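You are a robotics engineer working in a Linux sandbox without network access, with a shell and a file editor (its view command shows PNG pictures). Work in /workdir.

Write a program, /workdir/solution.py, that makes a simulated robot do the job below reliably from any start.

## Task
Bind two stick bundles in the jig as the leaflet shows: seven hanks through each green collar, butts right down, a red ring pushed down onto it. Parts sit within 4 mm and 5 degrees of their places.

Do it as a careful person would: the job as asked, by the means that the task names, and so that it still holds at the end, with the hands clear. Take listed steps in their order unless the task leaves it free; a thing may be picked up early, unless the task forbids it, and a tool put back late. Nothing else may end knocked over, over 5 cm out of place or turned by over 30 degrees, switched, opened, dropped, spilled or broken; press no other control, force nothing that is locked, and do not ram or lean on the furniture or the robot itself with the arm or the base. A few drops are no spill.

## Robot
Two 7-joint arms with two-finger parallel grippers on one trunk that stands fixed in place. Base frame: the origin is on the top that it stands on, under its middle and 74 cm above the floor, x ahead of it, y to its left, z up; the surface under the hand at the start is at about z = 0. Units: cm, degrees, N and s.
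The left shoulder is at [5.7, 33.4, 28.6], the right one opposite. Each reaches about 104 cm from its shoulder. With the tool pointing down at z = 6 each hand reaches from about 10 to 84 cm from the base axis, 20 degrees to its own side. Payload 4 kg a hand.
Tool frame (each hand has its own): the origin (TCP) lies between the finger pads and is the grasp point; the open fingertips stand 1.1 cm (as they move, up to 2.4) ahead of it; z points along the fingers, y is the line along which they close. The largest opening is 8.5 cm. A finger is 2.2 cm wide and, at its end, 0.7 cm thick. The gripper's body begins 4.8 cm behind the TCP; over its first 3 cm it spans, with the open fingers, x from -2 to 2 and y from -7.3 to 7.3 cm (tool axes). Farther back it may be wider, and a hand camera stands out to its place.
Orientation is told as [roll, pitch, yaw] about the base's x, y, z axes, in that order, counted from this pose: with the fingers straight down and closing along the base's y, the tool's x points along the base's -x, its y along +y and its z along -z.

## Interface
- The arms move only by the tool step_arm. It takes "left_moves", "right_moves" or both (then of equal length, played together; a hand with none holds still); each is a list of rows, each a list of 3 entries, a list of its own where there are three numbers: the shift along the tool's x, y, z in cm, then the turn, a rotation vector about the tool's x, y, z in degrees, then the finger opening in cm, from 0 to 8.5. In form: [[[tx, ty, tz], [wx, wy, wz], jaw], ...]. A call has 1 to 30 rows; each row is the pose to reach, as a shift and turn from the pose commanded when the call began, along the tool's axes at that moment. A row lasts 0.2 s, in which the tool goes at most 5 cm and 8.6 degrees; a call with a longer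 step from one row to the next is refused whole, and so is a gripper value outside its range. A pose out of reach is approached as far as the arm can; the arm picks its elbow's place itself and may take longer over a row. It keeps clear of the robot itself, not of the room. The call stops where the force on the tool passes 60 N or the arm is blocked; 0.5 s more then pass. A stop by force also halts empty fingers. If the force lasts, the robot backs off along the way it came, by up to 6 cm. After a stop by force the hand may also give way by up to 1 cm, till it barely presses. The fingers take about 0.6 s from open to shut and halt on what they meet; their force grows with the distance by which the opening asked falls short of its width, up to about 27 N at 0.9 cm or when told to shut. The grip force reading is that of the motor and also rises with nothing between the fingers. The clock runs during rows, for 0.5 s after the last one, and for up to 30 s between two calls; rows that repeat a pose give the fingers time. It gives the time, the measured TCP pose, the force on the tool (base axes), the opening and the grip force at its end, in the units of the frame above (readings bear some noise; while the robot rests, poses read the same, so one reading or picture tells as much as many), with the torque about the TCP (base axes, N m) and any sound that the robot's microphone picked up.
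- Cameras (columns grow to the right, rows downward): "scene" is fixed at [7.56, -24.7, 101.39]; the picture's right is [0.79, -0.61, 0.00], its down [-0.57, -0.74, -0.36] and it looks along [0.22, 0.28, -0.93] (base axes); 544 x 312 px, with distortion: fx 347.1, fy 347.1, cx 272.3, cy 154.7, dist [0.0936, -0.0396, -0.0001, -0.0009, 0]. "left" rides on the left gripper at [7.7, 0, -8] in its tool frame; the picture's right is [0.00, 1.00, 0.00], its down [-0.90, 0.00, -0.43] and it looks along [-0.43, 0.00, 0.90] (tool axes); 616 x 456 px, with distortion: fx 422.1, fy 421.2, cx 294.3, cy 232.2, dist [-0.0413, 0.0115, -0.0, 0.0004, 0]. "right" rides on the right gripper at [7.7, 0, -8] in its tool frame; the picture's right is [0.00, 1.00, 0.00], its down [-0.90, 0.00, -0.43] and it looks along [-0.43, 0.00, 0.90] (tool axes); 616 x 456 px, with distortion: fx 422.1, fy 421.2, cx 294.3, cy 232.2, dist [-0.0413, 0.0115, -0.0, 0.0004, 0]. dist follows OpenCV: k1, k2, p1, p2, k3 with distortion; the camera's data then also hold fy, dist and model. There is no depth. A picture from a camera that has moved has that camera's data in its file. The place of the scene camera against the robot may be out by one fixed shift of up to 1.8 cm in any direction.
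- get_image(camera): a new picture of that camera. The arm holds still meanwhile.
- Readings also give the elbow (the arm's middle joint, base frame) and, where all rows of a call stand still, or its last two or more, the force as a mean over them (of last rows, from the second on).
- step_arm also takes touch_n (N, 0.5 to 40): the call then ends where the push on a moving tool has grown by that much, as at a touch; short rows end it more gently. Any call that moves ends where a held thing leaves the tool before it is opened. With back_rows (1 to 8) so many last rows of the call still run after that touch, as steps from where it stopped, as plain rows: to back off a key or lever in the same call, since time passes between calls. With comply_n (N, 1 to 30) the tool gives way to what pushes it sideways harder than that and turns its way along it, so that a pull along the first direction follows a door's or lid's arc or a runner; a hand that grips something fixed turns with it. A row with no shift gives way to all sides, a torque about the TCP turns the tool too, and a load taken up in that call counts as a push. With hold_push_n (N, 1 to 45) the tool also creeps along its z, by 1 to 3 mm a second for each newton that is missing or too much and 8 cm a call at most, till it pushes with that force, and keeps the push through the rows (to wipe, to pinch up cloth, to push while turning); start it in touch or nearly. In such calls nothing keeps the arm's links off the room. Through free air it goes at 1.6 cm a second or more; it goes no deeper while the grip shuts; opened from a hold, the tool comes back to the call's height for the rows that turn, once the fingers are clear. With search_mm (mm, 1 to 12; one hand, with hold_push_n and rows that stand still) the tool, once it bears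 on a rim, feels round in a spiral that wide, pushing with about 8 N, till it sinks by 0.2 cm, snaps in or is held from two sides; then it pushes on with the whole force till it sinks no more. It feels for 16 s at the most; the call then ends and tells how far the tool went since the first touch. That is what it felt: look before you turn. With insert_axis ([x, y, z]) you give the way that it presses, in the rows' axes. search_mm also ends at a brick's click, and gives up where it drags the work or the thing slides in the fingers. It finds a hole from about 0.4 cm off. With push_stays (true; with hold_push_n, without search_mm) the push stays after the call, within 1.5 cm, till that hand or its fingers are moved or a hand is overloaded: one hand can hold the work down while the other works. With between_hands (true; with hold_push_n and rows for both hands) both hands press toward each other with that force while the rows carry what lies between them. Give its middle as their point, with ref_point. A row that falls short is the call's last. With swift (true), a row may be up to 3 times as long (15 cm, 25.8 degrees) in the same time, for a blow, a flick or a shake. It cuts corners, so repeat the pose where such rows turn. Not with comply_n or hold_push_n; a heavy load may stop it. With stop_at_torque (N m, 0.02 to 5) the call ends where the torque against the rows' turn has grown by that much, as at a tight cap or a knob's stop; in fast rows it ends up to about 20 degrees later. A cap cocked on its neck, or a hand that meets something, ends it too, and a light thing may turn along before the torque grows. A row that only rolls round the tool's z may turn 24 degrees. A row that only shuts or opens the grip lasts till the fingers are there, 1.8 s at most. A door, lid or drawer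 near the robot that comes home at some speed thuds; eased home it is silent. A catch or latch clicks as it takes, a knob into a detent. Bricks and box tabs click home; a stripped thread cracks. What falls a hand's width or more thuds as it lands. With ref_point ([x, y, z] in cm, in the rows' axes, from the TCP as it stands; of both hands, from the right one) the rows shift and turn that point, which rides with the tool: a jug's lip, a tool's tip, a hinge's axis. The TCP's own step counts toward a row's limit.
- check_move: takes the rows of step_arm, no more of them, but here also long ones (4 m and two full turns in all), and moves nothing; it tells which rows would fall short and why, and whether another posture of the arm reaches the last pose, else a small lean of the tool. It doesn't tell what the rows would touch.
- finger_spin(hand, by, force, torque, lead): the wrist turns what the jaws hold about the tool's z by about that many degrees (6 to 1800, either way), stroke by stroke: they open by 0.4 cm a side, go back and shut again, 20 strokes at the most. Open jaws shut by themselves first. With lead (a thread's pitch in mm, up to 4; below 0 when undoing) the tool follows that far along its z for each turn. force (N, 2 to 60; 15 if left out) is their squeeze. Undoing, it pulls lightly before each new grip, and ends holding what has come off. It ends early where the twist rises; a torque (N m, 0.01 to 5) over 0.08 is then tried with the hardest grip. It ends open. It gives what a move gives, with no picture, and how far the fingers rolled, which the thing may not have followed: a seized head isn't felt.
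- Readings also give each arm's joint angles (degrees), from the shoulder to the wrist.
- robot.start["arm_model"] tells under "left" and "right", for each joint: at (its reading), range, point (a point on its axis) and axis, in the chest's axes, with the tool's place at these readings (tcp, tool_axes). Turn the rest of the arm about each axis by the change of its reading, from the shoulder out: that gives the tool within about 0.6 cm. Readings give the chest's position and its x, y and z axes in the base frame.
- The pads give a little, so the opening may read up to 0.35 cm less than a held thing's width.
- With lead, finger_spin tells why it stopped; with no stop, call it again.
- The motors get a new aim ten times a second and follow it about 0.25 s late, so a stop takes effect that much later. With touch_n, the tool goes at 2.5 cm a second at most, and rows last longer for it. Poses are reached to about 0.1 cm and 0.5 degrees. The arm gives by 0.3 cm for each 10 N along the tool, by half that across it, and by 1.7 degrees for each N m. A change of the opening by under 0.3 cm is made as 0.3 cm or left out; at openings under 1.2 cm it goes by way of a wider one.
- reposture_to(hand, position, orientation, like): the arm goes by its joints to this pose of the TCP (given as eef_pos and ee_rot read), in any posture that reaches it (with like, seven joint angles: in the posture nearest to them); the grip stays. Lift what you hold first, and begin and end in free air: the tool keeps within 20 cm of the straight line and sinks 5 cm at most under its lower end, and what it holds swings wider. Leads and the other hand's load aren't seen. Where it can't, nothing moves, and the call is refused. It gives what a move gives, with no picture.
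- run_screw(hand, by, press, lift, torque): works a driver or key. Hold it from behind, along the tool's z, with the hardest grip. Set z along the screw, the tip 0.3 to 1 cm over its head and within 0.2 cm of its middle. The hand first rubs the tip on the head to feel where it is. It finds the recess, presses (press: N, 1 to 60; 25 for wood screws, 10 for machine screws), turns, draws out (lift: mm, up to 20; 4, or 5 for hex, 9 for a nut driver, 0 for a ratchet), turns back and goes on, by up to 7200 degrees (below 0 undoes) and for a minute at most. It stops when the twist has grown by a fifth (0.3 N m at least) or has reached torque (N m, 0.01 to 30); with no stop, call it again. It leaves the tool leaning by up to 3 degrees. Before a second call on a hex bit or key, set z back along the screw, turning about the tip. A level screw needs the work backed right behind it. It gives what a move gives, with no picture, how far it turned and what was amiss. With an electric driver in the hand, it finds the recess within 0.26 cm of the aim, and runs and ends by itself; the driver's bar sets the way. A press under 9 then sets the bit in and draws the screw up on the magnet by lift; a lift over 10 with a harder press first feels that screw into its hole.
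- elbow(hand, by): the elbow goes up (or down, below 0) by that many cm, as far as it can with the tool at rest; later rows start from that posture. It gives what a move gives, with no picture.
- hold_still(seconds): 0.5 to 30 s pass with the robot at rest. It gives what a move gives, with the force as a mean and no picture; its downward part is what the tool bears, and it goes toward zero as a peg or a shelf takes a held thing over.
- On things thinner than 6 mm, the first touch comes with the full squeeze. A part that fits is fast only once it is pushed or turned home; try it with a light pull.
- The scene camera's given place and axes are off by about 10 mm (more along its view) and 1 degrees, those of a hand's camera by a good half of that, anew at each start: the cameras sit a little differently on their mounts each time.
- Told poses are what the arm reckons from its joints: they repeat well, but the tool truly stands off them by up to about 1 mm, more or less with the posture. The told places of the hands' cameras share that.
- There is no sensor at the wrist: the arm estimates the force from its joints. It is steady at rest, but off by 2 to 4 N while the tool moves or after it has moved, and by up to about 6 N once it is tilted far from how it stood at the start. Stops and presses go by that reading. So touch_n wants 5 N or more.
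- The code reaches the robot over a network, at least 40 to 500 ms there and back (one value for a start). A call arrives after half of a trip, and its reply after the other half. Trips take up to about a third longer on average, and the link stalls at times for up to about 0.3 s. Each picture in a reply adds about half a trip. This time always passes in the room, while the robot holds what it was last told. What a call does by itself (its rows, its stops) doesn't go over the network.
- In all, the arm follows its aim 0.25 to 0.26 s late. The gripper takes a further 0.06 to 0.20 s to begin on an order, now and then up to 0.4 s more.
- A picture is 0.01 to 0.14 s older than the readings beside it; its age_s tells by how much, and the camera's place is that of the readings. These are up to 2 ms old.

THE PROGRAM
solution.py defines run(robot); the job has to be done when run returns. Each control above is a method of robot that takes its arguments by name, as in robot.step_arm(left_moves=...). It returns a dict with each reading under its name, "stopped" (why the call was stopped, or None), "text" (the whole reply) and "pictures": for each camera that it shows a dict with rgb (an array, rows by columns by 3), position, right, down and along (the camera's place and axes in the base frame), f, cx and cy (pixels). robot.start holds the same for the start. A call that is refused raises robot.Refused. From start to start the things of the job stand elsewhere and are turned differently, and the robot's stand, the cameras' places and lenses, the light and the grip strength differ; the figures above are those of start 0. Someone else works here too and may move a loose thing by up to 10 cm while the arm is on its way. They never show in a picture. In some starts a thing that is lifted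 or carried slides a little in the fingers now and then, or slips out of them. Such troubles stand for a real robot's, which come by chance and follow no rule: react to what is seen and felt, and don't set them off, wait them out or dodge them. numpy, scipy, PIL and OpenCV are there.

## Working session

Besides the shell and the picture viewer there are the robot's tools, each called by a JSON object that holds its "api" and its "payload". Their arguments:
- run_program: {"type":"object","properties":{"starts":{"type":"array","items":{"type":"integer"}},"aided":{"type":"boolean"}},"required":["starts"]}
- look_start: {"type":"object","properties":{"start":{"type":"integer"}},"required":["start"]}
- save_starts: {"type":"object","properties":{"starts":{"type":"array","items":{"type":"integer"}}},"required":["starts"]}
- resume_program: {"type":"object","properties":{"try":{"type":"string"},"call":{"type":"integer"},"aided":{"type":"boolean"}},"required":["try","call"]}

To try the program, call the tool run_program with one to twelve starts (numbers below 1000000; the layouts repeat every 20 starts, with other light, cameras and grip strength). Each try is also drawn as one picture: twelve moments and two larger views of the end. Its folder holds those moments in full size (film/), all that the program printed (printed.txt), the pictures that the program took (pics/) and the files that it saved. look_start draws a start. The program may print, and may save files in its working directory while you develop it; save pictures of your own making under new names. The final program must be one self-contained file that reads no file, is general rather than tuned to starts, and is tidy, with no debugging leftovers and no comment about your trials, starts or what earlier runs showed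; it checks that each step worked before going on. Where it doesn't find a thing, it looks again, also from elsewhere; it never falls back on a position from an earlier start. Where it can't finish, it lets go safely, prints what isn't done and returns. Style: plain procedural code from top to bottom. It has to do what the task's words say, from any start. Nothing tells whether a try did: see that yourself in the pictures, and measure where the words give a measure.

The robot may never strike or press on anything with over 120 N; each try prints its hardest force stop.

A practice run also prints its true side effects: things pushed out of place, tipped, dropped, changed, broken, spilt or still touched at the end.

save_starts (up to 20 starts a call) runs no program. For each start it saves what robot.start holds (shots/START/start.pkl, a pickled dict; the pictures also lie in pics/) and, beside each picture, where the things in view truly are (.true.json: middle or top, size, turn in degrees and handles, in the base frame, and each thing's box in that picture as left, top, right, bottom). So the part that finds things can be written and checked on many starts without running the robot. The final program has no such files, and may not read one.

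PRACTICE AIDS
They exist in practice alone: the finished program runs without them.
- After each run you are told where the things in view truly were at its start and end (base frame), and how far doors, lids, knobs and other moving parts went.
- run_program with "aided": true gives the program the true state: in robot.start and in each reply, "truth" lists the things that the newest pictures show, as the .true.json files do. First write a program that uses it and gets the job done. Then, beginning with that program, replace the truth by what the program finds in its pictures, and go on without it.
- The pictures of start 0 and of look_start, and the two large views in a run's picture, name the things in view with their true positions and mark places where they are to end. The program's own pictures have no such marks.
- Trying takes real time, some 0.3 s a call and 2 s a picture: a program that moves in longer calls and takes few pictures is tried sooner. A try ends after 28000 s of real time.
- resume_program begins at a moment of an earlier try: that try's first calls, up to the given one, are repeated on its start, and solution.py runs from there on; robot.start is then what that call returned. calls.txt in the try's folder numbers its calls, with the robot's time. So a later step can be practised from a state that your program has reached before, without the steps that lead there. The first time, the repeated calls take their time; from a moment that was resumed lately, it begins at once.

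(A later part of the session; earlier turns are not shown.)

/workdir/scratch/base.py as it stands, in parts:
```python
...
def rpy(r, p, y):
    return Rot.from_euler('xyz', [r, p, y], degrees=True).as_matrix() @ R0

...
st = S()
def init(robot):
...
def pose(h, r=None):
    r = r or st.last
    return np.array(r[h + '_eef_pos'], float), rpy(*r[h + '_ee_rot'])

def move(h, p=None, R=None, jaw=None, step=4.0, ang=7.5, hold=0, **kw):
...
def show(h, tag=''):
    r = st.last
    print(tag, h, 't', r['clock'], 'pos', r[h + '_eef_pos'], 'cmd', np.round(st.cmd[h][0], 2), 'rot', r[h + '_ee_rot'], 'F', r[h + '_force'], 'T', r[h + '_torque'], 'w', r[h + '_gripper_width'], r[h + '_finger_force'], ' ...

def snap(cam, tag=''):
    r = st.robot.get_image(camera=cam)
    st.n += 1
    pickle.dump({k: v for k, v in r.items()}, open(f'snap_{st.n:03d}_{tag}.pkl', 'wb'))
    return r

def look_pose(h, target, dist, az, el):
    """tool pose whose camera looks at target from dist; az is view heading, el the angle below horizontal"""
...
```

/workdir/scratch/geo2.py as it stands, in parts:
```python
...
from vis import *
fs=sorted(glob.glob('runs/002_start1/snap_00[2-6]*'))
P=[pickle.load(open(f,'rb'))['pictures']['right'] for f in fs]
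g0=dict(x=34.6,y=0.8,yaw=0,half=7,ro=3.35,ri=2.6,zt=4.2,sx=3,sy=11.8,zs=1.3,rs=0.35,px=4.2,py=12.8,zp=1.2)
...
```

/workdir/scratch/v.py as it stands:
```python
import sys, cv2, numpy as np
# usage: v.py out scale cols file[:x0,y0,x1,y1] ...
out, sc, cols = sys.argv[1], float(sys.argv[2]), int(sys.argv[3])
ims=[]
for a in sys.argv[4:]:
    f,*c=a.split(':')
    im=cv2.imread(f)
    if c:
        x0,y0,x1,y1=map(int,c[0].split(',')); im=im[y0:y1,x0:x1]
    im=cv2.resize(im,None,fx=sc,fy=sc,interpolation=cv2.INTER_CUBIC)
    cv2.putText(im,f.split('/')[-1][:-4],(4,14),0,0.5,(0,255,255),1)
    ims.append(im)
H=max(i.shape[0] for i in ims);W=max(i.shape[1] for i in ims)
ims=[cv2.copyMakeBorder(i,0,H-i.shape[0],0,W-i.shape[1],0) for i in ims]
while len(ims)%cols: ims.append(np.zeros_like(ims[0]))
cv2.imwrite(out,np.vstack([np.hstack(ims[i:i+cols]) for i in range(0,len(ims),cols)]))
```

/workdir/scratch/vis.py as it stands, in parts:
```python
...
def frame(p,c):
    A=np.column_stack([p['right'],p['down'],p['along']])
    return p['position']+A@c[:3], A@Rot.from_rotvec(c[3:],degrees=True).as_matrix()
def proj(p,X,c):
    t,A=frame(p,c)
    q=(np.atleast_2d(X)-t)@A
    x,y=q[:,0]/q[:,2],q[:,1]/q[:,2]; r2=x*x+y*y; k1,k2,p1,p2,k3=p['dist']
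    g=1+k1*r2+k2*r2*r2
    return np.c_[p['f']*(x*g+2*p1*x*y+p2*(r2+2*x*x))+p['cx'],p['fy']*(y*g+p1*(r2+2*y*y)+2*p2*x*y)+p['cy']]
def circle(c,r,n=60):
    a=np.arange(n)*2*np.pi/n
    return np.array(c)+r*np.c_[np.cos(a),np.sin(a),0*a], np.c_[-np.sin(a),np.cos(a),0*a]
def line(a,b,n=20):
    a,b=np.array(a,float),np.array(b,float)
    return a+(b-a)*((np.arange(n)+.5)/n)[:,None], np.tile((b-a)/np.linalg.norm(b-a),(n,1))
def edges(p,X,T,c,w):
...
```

```bash
cd /workdir && D=runs/003_start1; head -46 $D/printed.txt | sed 's/ F .* q / q /; s/pics.*//' ; ls $D/pics/*.png; python3 scratch/v.py scratch/b.png 1.0 3 $(ls $D/pics/*.png | tail -7)
```

```text
 right t 2.8 pos [36.98, -1.03, 40.01] cmd [37. -1. 40.] rot [-0.1, -0.1, 0.1] q [44.0, 18.3, -2.7, 67.3, 0.9, 94.4, 133.6] 
cal right t 4.5 pos [31.0, -6.07, 30.96] cmd [31. -6. 31.] rot [0.1, -0.1, 0.0] q [43.0, 8.8, -4.7, 96.4, 0.8, 74.7, 132.3] 
cal right t 7.7 pos [32.99, -4.01, 19.95] cmd [33. -4. 20.] rot [0.0, 0.2, 44.8] q [39.0, 19.4, -10.2, 104.7, 4.0, 56.5, 173.9] 
cal right t 10.9 pos [33.04, -6.01, 11.99] cmd [33. -6. 12.] rot [-0.1, -0.2, -0.3] q [46.2, 24.8, 1.6, 114.5, -0.7, 40.7, 135.5] 
cal right t 14.1 pos [33.01, -4.02, 14.01] cmd [33. -4. 14.] rot [-0.1, -0.2, -45.2] q [56.9, 24.2, 13.4, 110.7, -7.4, 46.0, 95.3] 
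cal right t 17.1 pos [33.99, -2.96, 14.02] cmd [34. -3. 14.] rot [-0.1, -0.1, -90.2] q [65.0, 26.8, 25.1, 108.2, -14.8, 48.4, 57.5] 
cal right t 20.3 pos [34.95, -3.94, 19.99] cmd [35. -4. 20.] rot [0.2, 0.1, -135.3] q [73.6, 22.9, 39.1, 103.7, -16.4, 59.1, 16.5] 
cal right t 23.3 pos [36.0, -4.03, 31.01] cmd [36. -4. 31.] rot [0.1, 0.2, 179.8] q [81.8, 19.4, 52.8, 89.4, -15.4, 78.9, -27.8] 
cal right t 27.5 pos [34.97, -6.02, 30.98] cmd [35. -6. 31.] rot [0.2, -0.1, -89.8] q [69.3, 13.3, 33.6, 92.7, -7.3, 76.2, 55.6] 
cal right t 31.7 pos [34.53, -5.98, 31.05] cmd [34.6 -6.  31. ] rot [0.1, 0.2, 0.1] q [57.9, 12.1, 18.6, 92.6, -4.2, 76.0, 141.5] 
[0.05, 0, 0] right t 33.8 pos [34.69, -6.07, 31.02] cmd [34.65 -6.   31.  ] rot [0.1, 0.2, -0.1] q [57.8, 12.2, 18.7, 92.5, -4.3, 76.0, 141.6] 
[0.1, 0, 0] right t 35.1 pos [34.68, -6.06, 31.02] cmd [34.7 -6.  31. ] rot [0.1, 0.2, 0.0] q [57.8, 12.2, 18.7, 92.5, -4.3, 76.0, 141.6] 
[0.15, 0, 0] right t 36.3 pos [34.75, -6.03, 31.0] cmd [34.75 -6.   31.  ] rot [0.1, 0.2, -0.1] q [57.7, 12.4, 18.7, 92.4, -4.3, 76.1, 141.7] 
[0.1, 0, 0] right t 37.5 pos [34.74, -6.03, 31.0] cmd [34.7 -6.  31. ] rot [0.1, 0.2, 0.0] q [57.7, 12.3, 18.7, 92.4, -4.3, 76.1, 141.7] 
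[0.05, 0, 0] right t 38.8 pos [34.65, -6.05, 31.03] cmd [34.65 -6.   31.  ] rot [0.1, 0.2, 0.0] q [57.8, 12.2, 18.7, 92.5, -4.3, 76.0, 141.5] 
[0, 0, 0] right t 40.1 pos [34.67, -6.05, 31.03] cmd [34.6 -6.  31. ] rot [0.1, 0.2, 0.0] q [57.7, 12.2, 18.7, 92.5, -4.3, 76.0, 141.6] 
[0, 0.05, 0] right t 41.3 pos [34.55, -5.99, 31.01] cmd [34.6  -5.95 31.  ] rot [0.1, 0.2, 0.0] q [57.9, 12.2, 18.6, 92.6, -4.2, 76.0, 141.3] 
[0, 0.1, 0] right t 42.6 pos [34.63, -5.95, 31.01] cmd [34.6 -5.9 31. ] rot [0.1, 0.2, 0.0] q [57.8, 12.3, 18.6, 92.5, -4.3, 76.0, 141.4] 
[0, 0.15, 0] right t 43.9 pos [34.6, -5.85, 31.01] cmd [34.6  -5.85 31.  ] rot [0.1, 0.2, 0.0] q [57.9, 12.4, 18.6, 92.4, -4.3, 76.0, 141.3] 
[0, 0.1, 0] right t 45.1 pos [34.61, -5.86, 31.01] cmd [34.6 -5.9 31. ] rot [0.1, 0.2, 0.0] q [57.9, 12.3, 18.6, 92.4, -4.3, 76.0, 141.3] 
[0, 0.05, 0] right t 46.3 pos [34.63, -5.94, 31.01] cmd [34.6  -5.95 31.  ] rot [0.1, 0.2, -0.1] q [57.8, 12.3, 18.6, 92.5, -4.3, 76.0, 141.4] 
[0, 0, 0] right t 47.5 pos [34.63, -5.93, 31.0] cmd [34.6 -6.  31. ] rot [0.1, 0.2, 0.0] q [57.8, 12.3, 18.6, 92.5, -4.3, 76.0, 141.4] 
[0, 0, -0.5] right t 48.7 pos [34.59, -6.06, 30.52] cmd [34.6 -6.  30.5] rot [0.1, 0.2, 0.0] q [60.3, 12.4, 21.9, 93.4, -5.0, 75.2, 142.3] 
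[0, 0, -1] right t 50.0 pos [34.59, -6.05, 30.02] cmd [34.6 -6.  30. ] rot [0.1, 0.3, 0.0] q [60.2, 12.7, 21.7, 94.1, -5.1, 74.4, 142.4] 
[0, 0, -2] right t 51.2 pos [34.61, -6.05, 29.05] cmd [34.6 -6.  29. ] rot [0.1, 0.3, -0.1] q [60.0, 13.1, 21.5, 95.4, -5.2, 72.6, 142.6] 
[0, 0, -3] right t 52.5 pos [34.63, -6.04, 28.06] cmd [34.6 -6.  28. ] rot [0.1, 0.3, -0.1] q [59.7, 13.5, 21.3, 96.7, -5.4, 70.9, 142.7] 
[0, 0, 0] right t 53.9 pos [34.61, -6.03, 31.06] cmd [34.6 -6.  31. ] rot [0.2, 0.2, 0.0] q [59.6, 12.2, 20.8, 92.6, -4.7, 76.0, 141.9] 
[2, 0, 0] right t 55.1 pos [36.62, -5.99, 31.01] cmd [36.6 -6.  31. ] rot [0.1, 0.3, -0.1] q [57.2, 14.4, 21.2, 89.9, -5.6, 76.8, 144.6] 
[0, 0, 0] right t 56.3 pos [34.57, -6.06, 31.01] cmd [34.6 -6.  31. ] rot [0.1, 0.2, 0.0] q [59.1, 12.1, 20.2, 92.8, -4.5, 75.9, 141.7] 
[-2, 0, 0] right t 57.6 pos [32.61, -6.06, 31.02] cmd [32.6 -6.  31. ] rot [0.2, 0.1, 0.0] q [60.8, 10.1, 19.1, 95.1, -3.6, 75.3, 138.9] 
[0, 0, 0] right t 59.1 pos [34.59, -6.04, 30.98] cmd [34.6 -6.  31. ] rot [0.2, -0.1, -0.1] q [58.7, 12.0, 19.5, 92.9, -4.2, 75.6, 141.3] 
[0, 2, 0] right t 60.2 pos [34.57, -4.01, 31.02] cmd [34.6 -4.  31. ] rot [0.1, -0.1, 0.0] q [59.6, 13.9, 18.6, 90.3, -4.5, 76.3, 139.5] 
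[0, 0, 0] right t 61.5 pos [34.55, -6.03, 30.99] cmd [34.6 -6.  31. ] rot [0.3, -0.2, -0.1] q [58.2, 11.9, 18.8, 93.1, -4.0, 75.4, 141.1] 
[0, -2, 0] right t 62.8 pos [34.57, -8.06, 31.05] cmd [34.6 -8.  31. ] rot [0.3, -0.2, -0.1] q [56.7, 10.0, 19.1, 95.2, -3.5, 75.1, 142.9] 
[0, 0, 0] right t 64.0 pos [34.55, -6.03, 31.01] cmd [34.6 -6.  31. ] rot [0.0, -0.1, -0.1] q [60.4, 12.1, 21.5, 92.9, -4.5, 75.8, 141.6] 
[0.2, 0, 0] right t 65.2 pos [34.54, -6.05, 31.03] cmd [34.6 -6.  31. ] rot [0.2, -0.1, -0.1] q [60.3, 12.0, 21.4, 93.0, -4.5, 75.7, 141.7] 
[0.4, 0, 0] right t 66.5 pos [34.54, -6.05, 31.02] cmd [34.6 -6.  31. ] rot [0.2, -0.1, -0.1] q [60.3, 12.0, 21.4, 93.0, -4.5, 75.7, 141.7] 
[0.2, 0, 0] right t 67.8 pos [34.54, -6.05, 31.02] cmd [34.6 -6.  31. ] rot [0.2, -0.1, -0.1] q [60.3, 12.0, 21.4, 93.0, -4.5, 75.7, 141.7] 
[0, 0, 0] right t 69.0 pos [34.54, -6.05, 31.02] cmd [34.6 -6.  31. ] rot [0.2, -0.1, -0.1] q [60.3, 12.0, 21.4, 93.0, -4.5, 75.7, 141.7] 
[0, 0.2, 0] right t 70.2 pos [34.54, -6.05, 31.02] cmd [34.6 -6.  31. ] rot [0.2, -0.1, -0.1] q [60.3, 12.0, 21.4, 93.0, -4.5, 75.7, 141.7] 
[0, 0.4, 0] right t 71.4 pos [34.55, -6.05, 31.02] cmd [34.6 -6.  31. ] rot [0.0, 0.4, -0.1] q [60.0, 12.3, 21.5, 92.6, -4.9, 76.2, 142.1] 
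[0, 0.2, 0] right t 72.7 pos [34.55, -6.05, 31.02] cmd [34.6 -6.  31. ] rot [0.0, 0.4, -0.1] q [60.0, 12.3, 21.5, 92.6, -4.9, 76.2, 142.1] 
[0, 0, 0] right t 74.0 pos [34.55, -6.05, 31.02] cmd [34.6 -6.  31. ] rot [0.2, -0.1, -0.1] q [60.3, 12.0, 21.4, 93.0, -4.5, 75.6, 141.7] 
still right t 79.5 pos [34.54, -6.05, 31.02] cmd [34.6 -6.  31. ] rot [0.2, -0.1, -0.1] q [60.3, 12.0, 21.4, 93.0, -4.5, 75.7, 141.7] 
 right t 82.1 pos [38.23, -19.92, 31.94] cmd [ 38.25 -20.    32.  ] rot [0.1, -0.2, 0.0] q [45.6, 5.5, 26.5, 98.9, -2.5, 76.0, 161.4] 
grip 27.6 right t 87.1 pos [38.27, -19.95, 27.68] cmd [ 38.25 -20.    27.6 ] rot [0.1, -0.2, 0.0] q [44.5, 7.4, 25.9, 105.1, -3.5, 68.0, 162.5] 
runs/003_start1/pics/000_left.png
runs/003_start1/pics/000_right.png
runs/003_start1/pics/000_scene.png
runs/003_start1/pics/004_right.png
runs/003_start1/pics/007_right.png
runs/003_start1/pics/010_right.png
runs/003_start1/pics/012_right.png
runs/003_start1/pics/015_right.png
runs/003_start1/pics/017_right.png
runs/003_start1/pics/020_right.png
runs/003_start1/pics/022_right.png
runs/003_start1/pics/025_right.png
runs/003_start1/pics/070_right.png
runs/003_start1/pics/077_right.png
runs/003_start1/pics/088_right.png
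runs/003_start1/pics/090_right.png
runs/003_start1/pics/093_right.png
runs/003_start1/pics/095_right.png
runs/003_start1/pics/100_left.png
```

View /workdir/scratch/b.png

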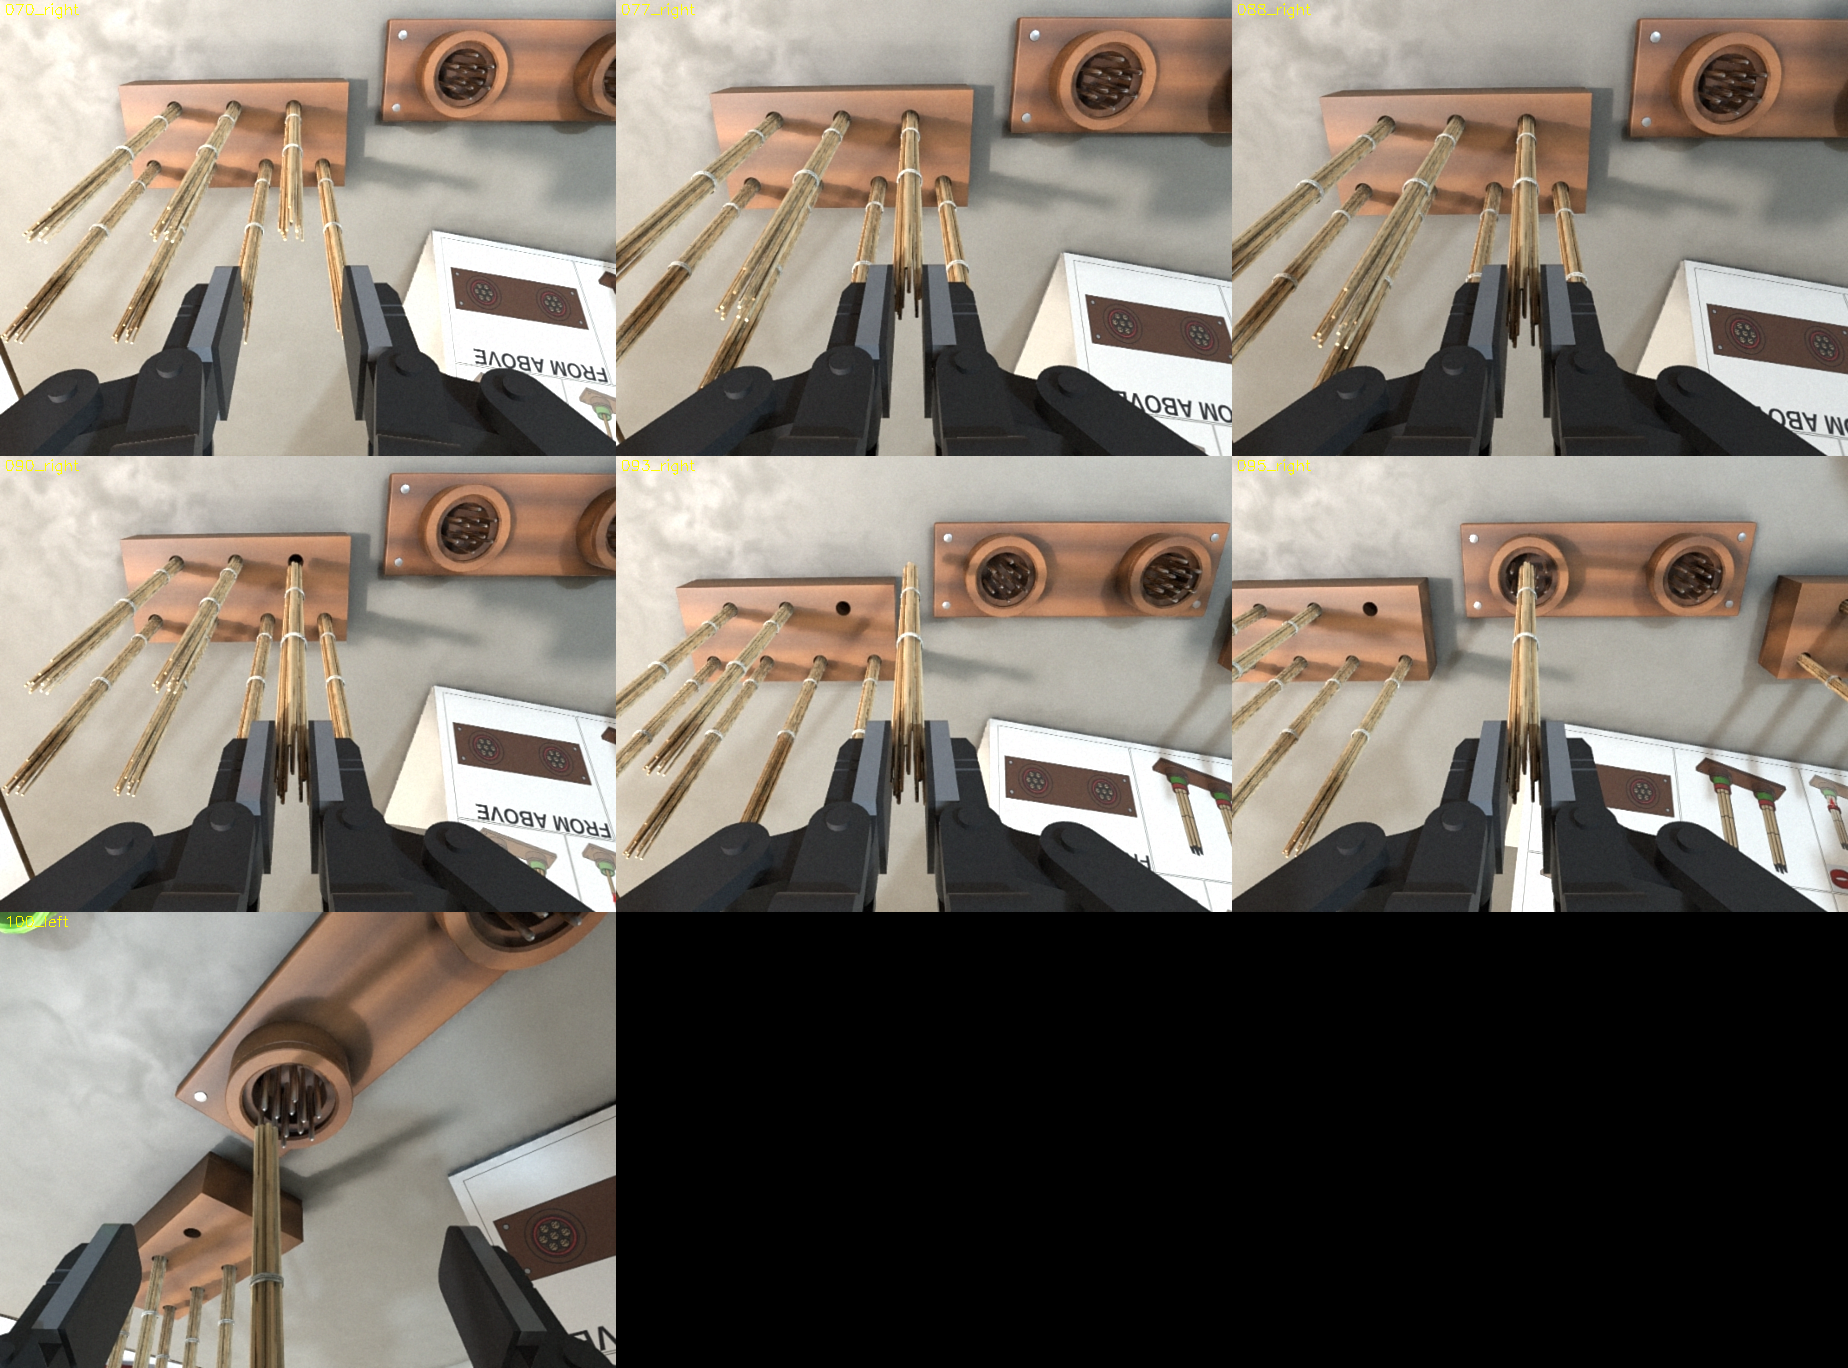

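```bash
cd /workdir && cat > scratch/geo3.py <<'E'
import sys; sys.path.insert(0,'scratch')
from vis import *
fs=sorted(glob.glob('runs/003_start1/snap_*'))
P=[list(pickle.load(open(f,'rb'))['pictures'].values())[0] for f in fs]
g0=dict(x=34.66,y=0.87,yaw=0,half=7,ro=3.35,ri=2.65,zt=4.15,sx=3,sy=11.8,zs=1.33,rs=0.35,px=4.2,py=12.95,zp=1.2)
names=list(g0)
def model(v):
    g=dict(zip(names,v)); parts=[]
    for s in (-1,1):
        parts+=[circle([0,s*g['half'],g['zt']],g['ro']),circle([0,s*g['half'],g['zt']],g['ri'])]
        for k in (-1,1): parts.append(circle([k*g['sx'],s*g['sy'],g['zs']],g['rs'],12))
        parts.append(line([s*g['px'],-g['py'],g['zp']],[s*g['px'],g['py'],g['zp']],30))
        parts.append(line([-g['px'],s*g['py'],g['zp']],[g['px'],s*g['py'],g['zp']],10))
    X=np.vstack([a for a,b in parts]);T=np.vstack([b for a,b in parts])
    R=Rot.from_euler('z',g['yaw'],degrees=True).as_matrix()
    return X@R.T+[g['x'],g['y'],0],T@R.T
v=np.r_[[0.09,0.72,0.1,-0.05,-0.37,0.33],list(g0.values())]
Q=P[:9]
for w in (8,6,4,3,2,2,1.5):
    X,T=model(v[6:]); O=[edges(p,X,T,v[:6],w) for p in Q]
    def res(v):
        X,_=model(v[6:])
        return np.concatenate([((proj(p,X,v[:6])-o[0])*o[1]).sum(1)[o[2]] for p,o in zip(Q,O)]+[v[:6],[30*(v[-1]-1.2)]])
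    s=least_squares(res,v,loss='cauchy',f_scale=w/5); v=s.x
    print(v[:6].round(2),dict(zip(names,v[6:].round(3).tolist())),np.median(np.abs(s.fun)))
X,T=model(v[6:])
for f,p in zip(fs,P[:-1]):
    d=np.zeros(3)
    for w in (3,2,1.5):
        o=edges(p,X+d,T,v[:6],w)
        s=least_squares(lambda d:((proj(p,X+d,v[:6])-o[0])*o[1]).sum(1)[o[2]],d,loss='cauchy',f_scale=0.3); d=s.x
    print(f,d.round(3),np.median(np.abs(s.fun)).round(2))
E
python3 scratch/geo3.py; P=runs/003_start1/pics; python3 scratch/v.py scratch/b.png 4 3 $P/093_right.png:230,85,360,360 $P/095_right.png:230,85,360,360 $P/100_left.png:200,130,360,400
```

```text
[ 0.28  0.78  0.22  0.07 -0.73  0.73] {'x': 34.704, 'y': 0.868, 'yaw': -0.403, 'half': 6.954, 'ro': 3.348, 'ri': 2.599, 'zt': 4.127, 'sx': 2.978, 'sy': 11.741, 'zs': 1.34, 'rs': 0.345, 'px': 4.181, 'py': 12.849, 'zp': 1.199} 0.6328977270040619
[ 0.28  0.77  0.19  0.06 -0.73  0.7 ] {'x': 34.707, 'y': 0.884, 'yaw': -0.374, 'half': 6.966, 'ro': 3.355, 'ri': 2.617, 'zt': 4.116, 'sx': 2.987, 'sy': 11.773, 'zs': 1.316, 'rs': 0.351, 'px': 4.186, 'py': 12.869, 'zp': 1.199} 0.44446520679898405
[ 0.28  0.75  0.18  0.04 -0.73  0.7 ] {'x': 34.712, 'y': 0.892, 'yaw': -0.363, 'half': 6.975, 'ro': 3.358, 'ri': 2.63, 'zt': 4.095, 'sx': 2.992, 'sy': 11.787, 'zs': 1.29, 'rs': 0.353, 'px': 4.183, 'py': 12.879, 'zp': 1.199} 0.3490691509076344
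[ 0.28  0.75  0.17  0.03 -0.73  0.7 ] {'x': 34.715, 'y': 0.893, 'yaw': -0.372, 'half': 6.975, 'ro': 3.358, 'ri': 2.635, 'zt': 4.099, 'sx': 2.993, 'sy': 11.791, 'zs': 1.285, 'rs': 0.353, 'px': 4.185, 'py': 12.886, 'zp': 1.199} 0.31394679964356853
[ 0.28  0.74  0.19  0.03 -0.74  0.75] {'x': 34.722, 'y': 0.892, 'yaw': -0.416, 'half': 6.974, 'ro': 3.355, 'ri': 2.64, 'zt': 4.102, 'sx': 2.993, 'sy': 11.793, 'zs': 1.267, 'rs': 0.352, 'px': 4.183, 'py': 12.88, 'zp': 1.199} 0.2689352272008596
[ 0.28  0.74  0.19  0.03 -0.74  0.76] {'x': 34.723, 'y': 0.893, 'yaw': -0.426, 'half': 6.975, 'ro': 3.355, 'ri': 2.641, 'zt': 4.105, 'sx': 2.994, 'sy': 11.795, 'zs': 1.268, 'rs': 0.352, 'px': 4.184, 'py': 12.885, 'zp': 1.199} 0.2651595660033932
[ 0.28  0.74  0.18  0.02 -0.75  0.77] {'x': 34.726, 'y': 0.895, 'yaw': -0.431, 'half': 6.977, 'ro': 3.356, 'ri': 2.643, 'zt': 4.097, 'sx': 2.996, 'sy': 11.801, 'zs': 1.253, 'rs': 0.352, 'px': 4.183, 'py': 12.884, 'zp': 1.199} 0.24567510044652502
runs/003_start1/snap_001_cal.pkl [-0.011 -0.005  0.039] 0.17
runs/003_start1/snap_002_cal.pkl [-0.    -0.004  0.004] 0.15
runs/003_start1/snap_003_cal.pkl [-0.022  0.01   0.041] 0.31
runs/003_start1/snap_004_cal.pkl [-0.004  0.011  0.026] 0.23
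runs/003_start1/snap_005_cal.pkl [-0.04   0.002 -0.053] 0.24
runs/003_start1/snap_006_cal.pkl [-0.015 -0.01  -0.009] 0.18
runs/003_start1/snap_007_cal.pkl [ 0.007 -0.008 -0.024] 0.2
runs/003_start1/snap_008_cal.pkl [ 0.014 -0.01  -0.155] 0.25
runs/003_start1/snap_009_cal.pkl [ 0.009 -0.012  0.018] 0.16
runs/003_start1/snap_010_above.pkl [ 0.14  -0.003 -0.122] 0.28
runs/003_start1/snap_011_grip.pkl [ 0.123  0.013 -0.02 ] 0.22
runs/003_start1/snap_012_grip.pkl [ 0.13   0.    -0.069] 0.29
runs/003_start1/snap_013_lift.pkl [ 0.137  0.03  -0.086] 0.29
runs/003_start1/snap_014_lift.pkl [ 0.085 -0.025  0.012] 0.18
runs/003_start1/snap_015_over.pkl [0.007 0.005 0.031] 0.22
```

View /workdir/scratch/b.png

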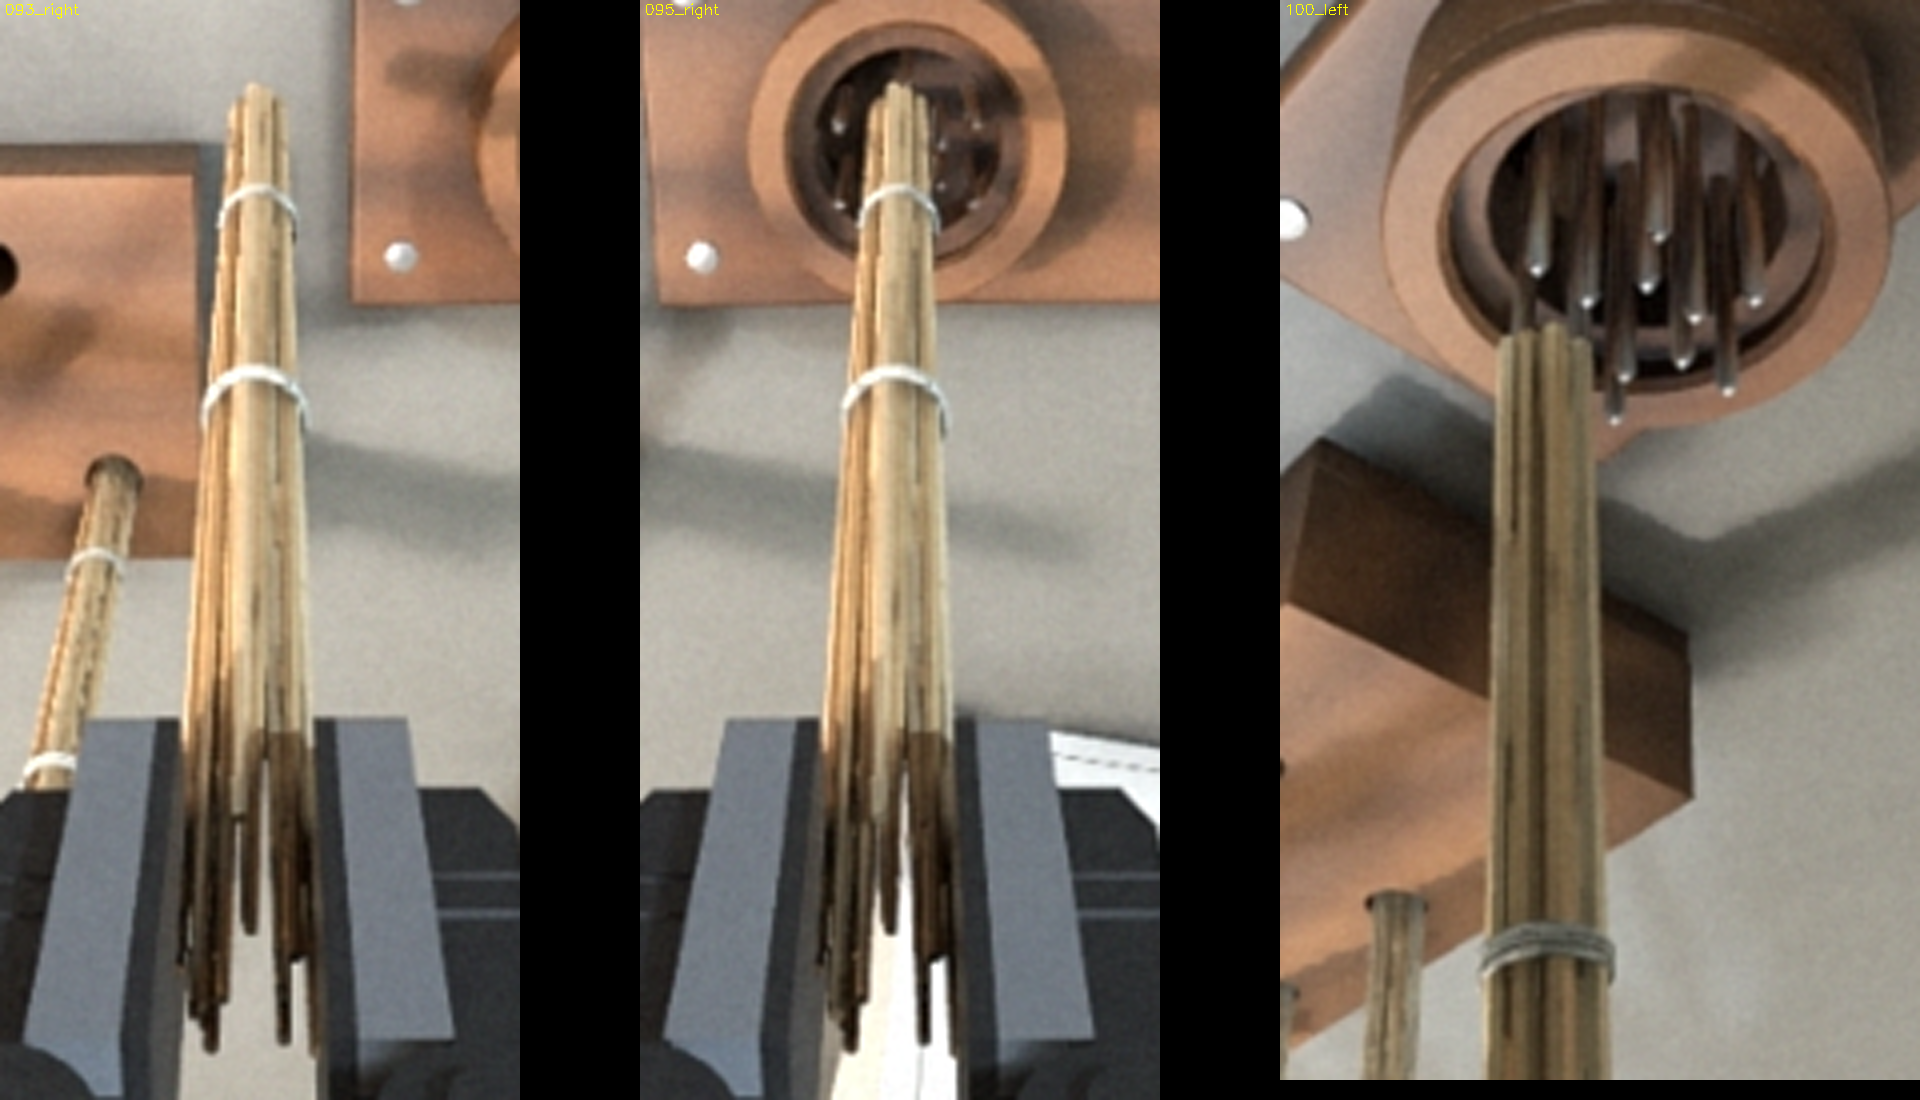

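```bash
cd /workdir && cat > scratch/geo4.py <<'E'
import sys; sys.path.insert(0,'scratch')
from vis import *
fs=sorted(glob.glob('runs/003_start1/snap_*'))[:-1]+sorted(glob.glob('runs/002_start1/snap_00[2-6]*'))
P=[list(pickle.load(open(f,'rb'))['pictures'].values())[0] for f in fs]
g0=dict(x=34.7,y=0.89,yaw=0,half=7,ro=3.35,ri=2.65,zt=4.12,sx=3,sy=11.8,zs=1.28,rs=0.35,px=4.2,py=12.9,zp=1.2)
names=list(g0)
def model(v):
    g=dict(zip(names,v)); parts=[]
    for s in (-1,1):
        parts+=[circle([0,s*g['half'],g['zt']],g['ro']),circle([0,s*g['half'],g['zt']],g['ri'])]
        for k in (-1,1): parts.append(circle([k*g['sx'],s*g['sy'],g['zs']],g['rs'],12))
        parts.append(line([s*g['px'],-g['py'],g['zp']],[s*g['px'],g['py'],g['zp']],30))
        parts.append(line([-g['px'],s*g['py'],g['zp']],[g['px'],s*g['py'],g['zp']],10))
    X=np.vstack([a for a,b in parts]);T=np.vstack([b for a,b in parts])
    R=Rot.from_euler('z',g['yaw'],degrees=True).as_matrix()
    return X@R.T+[g['x'],g['y'],0],T@R.T
v=np.r_[[0.2,0.72,0.1,-0.05,-0.5,0.4],list(g0.values())]
Q=P
for w in (6,4,3,2,2,1.5,1.5):
    X,T=model(v[6:]); O=[edges(p,X,T,v[:6],w) for p in Q]
    def res(v):
        X,_=model(v[6:])
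        return np.concatenate([((proj(p,X,v[:6])-o[0])*o[1]).sum(1)[o[2]] for p,o in zip(Q,O)]+[v[:6]])
    s=least_squares(res,v,loss='cauchy',f_scale=w/5); v=s.x
print(v[:6].round(3),dict(zip(names,v[6:].round(3).tolist())),np.median(np.abs(s.fun)))
c=v[:6]
# triangulate by hand-picked points (montage pixel coordinates)
off={9:(0,0),10:(616,0),11:(1232,0),12:(0,456),13:(616,456),14:(1232,456)}
obs={'rack near +y':{9:(348,92),10:(973,97),11:(1591,93+0),12:(351,549),14:(1424,590),19:(1029/2.5,152/2.5)},
'rack far +y':{9:(344,186),10:(969,208),11:(1585,212),12:(347,641),14:(1430,680),19:(988/2.5,382/2.5)},
'rack near -y':{9:(120,87),10:(710,95),11:(1321,98),12:(122,540),13:(677,589),19:(451/2.5,156/2.5)},
'hole -20':{12:(295,560),13:(843,607),14:(1370,608)},
't1 -25':{9:(226,120),10:(833,141),11:(1445,146),12:(227,576),13:(776,623),14:(1293,623),19:(737/2.5,270/2.5)},
't2 -25':{9:(211,145),10:(809,171),11:(1417,180),12:(212,601),13:(742,661),14:(1236,661),19:(738/2.5,427/2.5)},
}
off[19]=(0,0)
for n,o in obs.items():
    f=lambda X:np.concatenate([proj(P[k],X,c)[0]-(np.array(u)-off[k]) for k,u in o.items()])
    s=least_squares(f,[38,-20,5],loss='soft_l1'); print(n,s.x.round(2),np.abs(s.fun).round(1))
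E
python3 scratch/geo4.py
```

```text
[ 0.176  0.747  0.046 -0.031 -0.473  0.389] {'x': 34.68, 'y': 0.916, 'yaw': -0.003, 'half': 7.001, 'ro': 3.366, 'ri': 2.652, 'zt': 4.156, 'sx': 3.004, 'sy': 11.821, 'zs': 1.342, 'rs': 0.352, 'px': 4.182, 'py': 12.953, 'zp': 1.229} 0.278799909191096
rack near +y [ 35.89 -15.39   2.69] [0.8 3.2 0.2 0.1 0.5 7.8 0.5 6.  0.5 0.2 2.2 1.1]
rack far +y [ 44.22 -15.52   3.99] [0.9 0.2 1.3 1.4 1.2 1.5 0.5 0.2 0.1 0.3 0.1 0.4]
rack near -y [ 35.32 -34.53   3.87] [0.5 0.5 0.9 0.2 0.  0.5 1.  0.6 0.  0.5 0.4 0. ]
hole -20 [ 37.12 -20.1    3.99] [0.2 0.6 0.1 0.2 0.1 0.4]
t1 -25 [ 37.6  -25.23   7.56] [0.4 1.2 0.9 5.2 0.7 4.9 0.9 0.9 2.8 1.8 1.2 2.7 1.4 0.6]
t2 -25 [ 37.53 -24.99  15.55] [1.  1.2 0.  0.4 2.9 0.  0.3 1.7 2.8 0.  0.1 0.6 1.1 3.2]
```

```bash
cd /workdir && cat > scratch/geo5.py <<'E'
import sys; sys.path.insert(0,'scratch')
from vis import *
fs=sorted(glob.glob('runs/003_start1/snap_*'))[:-1]+sorted(glob.glob('runs/002_start1/snap_00[2-6]*'))
P=[list(pickle.load(open(f,'rb'))['pictures'].values())[0] for f in fs]
c=np.array([ 0.176,0.747,0.046,-0.031,-0.473,0.389])
def arc(p,base,lean,h,r,n=9,span=65):
    ax=np.array([lean[0],lean[1],1.]);ax/=np.linalg.norm(ax)
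    C=base+ax*h; e=frame(p,c)[0]-C; e-=ax*(e@ax); e/=np.linalg.norm(e); f=np.cross(ax,e)
    a=np.radians(np.linspace(-span,span,n))[:,None]
    return C+r*(np.cos(a)*e+np.sin(a)*f), -np.sin(a)*e+np.cos(a)*f
def samp(img,uv): return cv2.remap(img,uv[...,0].astype(np.float32),uv[...,1].astype(np.float32),cv2.INTER_LINEAR)
# whiteness along the axis
for k,(x,y) in ((19,(37.1,-25)),(19,(42.1,-22.5)),(9,(37.1,-25)),(11,(37.1,-25))):
    p=P[k]; hs=np.arange(4,24,0.02)
    U=np.array([proj(p,arc(p,np.array([x,y,.8]),(0.042,0),h,0.62)[0],c) for h in hs])
    b=samp(p['rgb'][...,2].astype(np.float32),U).mean(1)
    from scipy.signal import find_peaks
    pk,pr=find_peaks(b,prominence=20,width=1); print(k,x,y,hs[pk].round(2),pr['prominences'].round(),pr['widths']*.02)
def ridge(p,X,T,w):
    uv=proj(p,X,c); t=proj(p,X+0.01*T,c)-uv; t/=np.linalg.norm(t,axis=1)[:,None]
    n=np.c_[t[:,1],-t[:,0]]; s=np.arange(-w,w+.01,0.25)
    g=samp(cv2.GaussianBlur(p['rgb'][...,2].astype(np.float32),(0,0),0.8),uv[:,None]+s[None,:,None]*n[:,None])
    i=g.argmax(1); return uv+s[i][:,None]*n,n,(i>0)&(i<len(s)-1)
H=[(37.1,-25),(37.1,-30),(42.1,-17.5)]
views=[9,10,11,12,13,14,19]
v=np.r_[7.0,15.0,0.62,np.ravel([[x,y,0.042,0] for x,y in H])]
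def arcs(v):
    return [(P[k],)+arc(P[k],np.r_[v[3+4*i:5+4*i],0.8],v[5+4*i:7+4*i],h,v[2]) for k in views for i in range(len(H)) for h in v[:2]]
for w in (6,4,3,2,2):
    O=[ridge(p,X,T,w) for p,X,T in arcs(v)]
    s=least_squares(lambda v:np.concatenate([((proj(p,X,c)-o[0])*o[1]).sum(1)[o[2]] for (p,X,T),o in zip(arcs(v),O)]),v,loss='cauchy',f_scale=w/6); v=s.x
    print(v.round(3),np.median(np.abs(s.fun)).round(2))
E
python3 scratch/geo5.py
```

```text
19 37.1 -25 [ 7.94 15.5 ] [67. 83.] [0.51419349 0.40518388]
19 42.1 -22.5 [ 7.94 15.48] [78. 64.] [0.50711267 0.3756952 ]
9 37.1 -25 [ 8.42 15.94] [41. 81.] [0.63794773 0.61005623]
11 37.1 -25 [ 8.24 15.78] [68. 85.] [0.56007286 0.48458073]
[ 7.8170e+00  1.5289e+01  4.6100e-01  3.7043e+01 -2.5028e+01  4.9000e-02
  0.0000e+00  3.7057e+01 -2.9989e+01  5.0000e-02 -2.0000e-03  4.2026e+01
 -1.7527e+01  5.0000e-02 -3.0000e-03] 0.27
[ 7.7790e+00  1.5332e+01  5.6900e-01  3.7126e+01 -2.5106e+01  4.9000e-02
  2.0000e-03  3.7120e+01 -3.0098e+01  5.0000e-02  2.0000e-03  4.2138e+01
 -1.7602e+01  4.8000e-02  2.0000e-03] 0.23
[ 7.8110e+00  1.5336e+01  5.9500e-01  3.7134e+01 -2.5111e+01  5.0000e-02
  2.0000e-03  3.7135e+01 -3.0101e+01  5.0000e-02  1.0000e-03  4.2141e+01
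 -1.7599e+01  4.9000e-02  1.0000e-03] 0.22
[ 7.7980e+00  1.5342e+01  5.8700e-01  3.7135e+01 -2.5115e+01  4.9000e-02
  3.0000e-03  3.7131e+01 -3.0107e+01  4.9000e-02  2.0000e-03  4.2143e+01
 -1.7597e+01  4.8000e-02  1.0000e-03] 0.24
[ 7.7970e+00  1.5337e+01  5.9000e-01  3.7134e+01 -2.5108e+01  5.0000e-02
  2.0000e-03  3.7135e+01 -3.0111e+01  4.9000e-02  2.0000e-03  4.2147e+01
 -1.7606e+01  4.8000e-02  2.0000e-03] 0.24
```

```bash
cd /workdir && cat scratch/base.py > scratch/exp1.py && grep -v '^import pickle, glob' scratch/vis.py >> scratch/exp1.py && cat >> scratch/exp1.py <<'E'

CAL = np.array([0.176,0.747,0.046,-0.031,-0.473,0.389])
J = np.array([34.68, 0.916, 0])
def samp(img,uv): return cv2.remap(img,uv[...,0].astype(np.float32),uv[...,1].astype(np.float32),cv2.INTER_LINEAR)
def hank_arc(eye,base,lean,h,r,n=9,span=65):
    ax=np.array([lean[0],lean[1],1.]);ax/=np.linalg.norm(ax)
    C=base+ax*h; e=eye-C; e-=ax*(e@ax); e/=np.linalg.norm(e); f=np.cross(ax,e)
    a=np.radians(np.linspace(-span,span,n))[:,None]
    return C+r*(np.cos(a)*e+np.sin(a)*f), -np.sin(a)*e+np.cos(a)*f
def ridge(p,X,T,w):
    uv=proj(p,X,CAL); t=proj(p,X+0.01*T,CAL)-uv; t/=np.linalg.norm(t,axis=1)[:,None]
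    n=np.c_[t[:,1],-t[:,0]]; s=np.arange(-w,w+.01,0.1)
    g=samp(cv2.GaussianBlur(p['rgb'][...,2].astype(np.float32),(0,0),0.8),uv[:,None]+s[None,:,None]*n[:,None])
    from scipy.ndimage import gaussian_filter1d
    g=gaussian_filter1d(g,5,axis=1)
    i=g.argmax(1); return uv+s[i][:,None]*n,n,(i>0)&(i<len(s)-1)
def fit_hank(p,base,top):
    """base: butt guess; top: point at the grip (25 cm up the hank)"""
    eye=frame(p,CAL)[0]
    v0=np.r_[base,top[:2]]; v=v0.copy()
    def arcs(v):
        return [hank_arc(eye,v[:3],(v[3:5]-v[:2])/25,h,0.595) for h in (7.8,15.33)]
    for w in (8,5,3,2,2):
        O=[ridge(p,X,T,w) for X,T in arcs(v)]
        s=least_squares(lambda v:np.concatenate([((proj(p,X,CAL)-o[0])*o[1]).sum(1)[o[2]] for (X,T),o in zip(arcs(v),O)]+[(v-v0)*[.1,.1,10,3,3]]),v,loss='soft_l1',f_scale=0.5); v=s.x
    return v
E
cat scratch/exp1.py - > solution.py <<'E'

def run(robot):
    init(robot)
    h = 'right'
    V = rpy(0, 0, -90)
    move('left', [36.8, 45, 40])
    move(h, [37, -3, 40], rpy(0,0,0)); show(h)
    move(h, [24, -5.5, 30], V); show(h); snap(h, 'collar')
    C = np.array([18.7, -5.6, 0])
    move(h, C + [0, 0, 10], jaw=7); show(h); snap(h, 'collar')
    move(h, C + [0, 0, 3.5], step=2); show(h)
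    move(h, jaw=4.4); show(h, 'light')
    move(h, jaw=0); show(h, 'hard'); snap(h, 'held')
    move(h, C + [0, 0, 12], step=2)
    S = J + [0, -7, 0]
    move(h, S + [0, 0, 12], step=3); show(h); snap(h, 'held')
    move(h, S + [0, 0, 8.0], step=1); show(h); snap(h, 'held')
    move(h, S + [0, 0, 6.0], step=0.1, touch_n=5); show(h, 'seat'); snap(h, 'seat')
    move(h, st.cmd[h][0] + [0, 0, 0.15]); show(h)
    move(h, jaw=6); show(h)
    move(h, S + [0, 0, 12], step=2); show(h); snap(h, 'placed')
    p, R = look_pose(h, S + [0, 0, 6], 18, -90, 90)
    move(h, p, R); snap(h, 'placed')
    move(h, S + [0, 0, 32], V, jaw=3); show(h); snap(h, 'ref')
    H = np.array([37.2, -20.1, 0])
    move(h, H + [0.3, 0, 32]); show(h); snap(h, 'above')
    move(h, H + [0.3, 0, 25.2], step=2); show(h)
    move(h, H + [0, 0, 25.2]); show(h)
    move(h, jaw=0); show(h); snap(h, 'grip')
    move(h, H + [0, 0, 32], step=1.5); show(h); snap(h, 'lift')
    move(h, S + [0, 0, 32], step=2); show(h); snap(h, 'over')
    for d in ([0, 0], [.1, 0], [.15, 0], [.2, 0], [.25, 0], [.3, 0], [.4, 0], [0, .1], [0, .15], [0, .2], [0, .25], [0, .3], [0, .4]):
        move(h, S + [d[0], d[1], 31.2], step=1)
        r = snap(h, 'hover'); p, R = pose(h)
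        v = fit_hank(r['pictures'][h], p + R @ [0, 0, 24.4], p + R @ [0, 0, -0.6])
        b = R.T @ (v[:3] - p)
        e = S + [d[0], d[1], 0] - v[:3]
        q = st.cmd[h][0] + [e[0], e[1], -0.7]
        move(h, q, step=0.35); p, R = pose(h); b1 = p + R @ b - S
        r = move(h, q - [0, 0, 1.9], step=0.1, touch_n=5); p, R = pose(h)
        print('TRY', d, 'in hand', b.round(2), 'before', b1.round(2), 'end', (p + R @ b - S).round(2), r[h + '_force'], r[h + '_torque'], r['stopped'])
        move(h, [p[0], p[1], 32], V, step=1)
E
```

```text
(no output)
```

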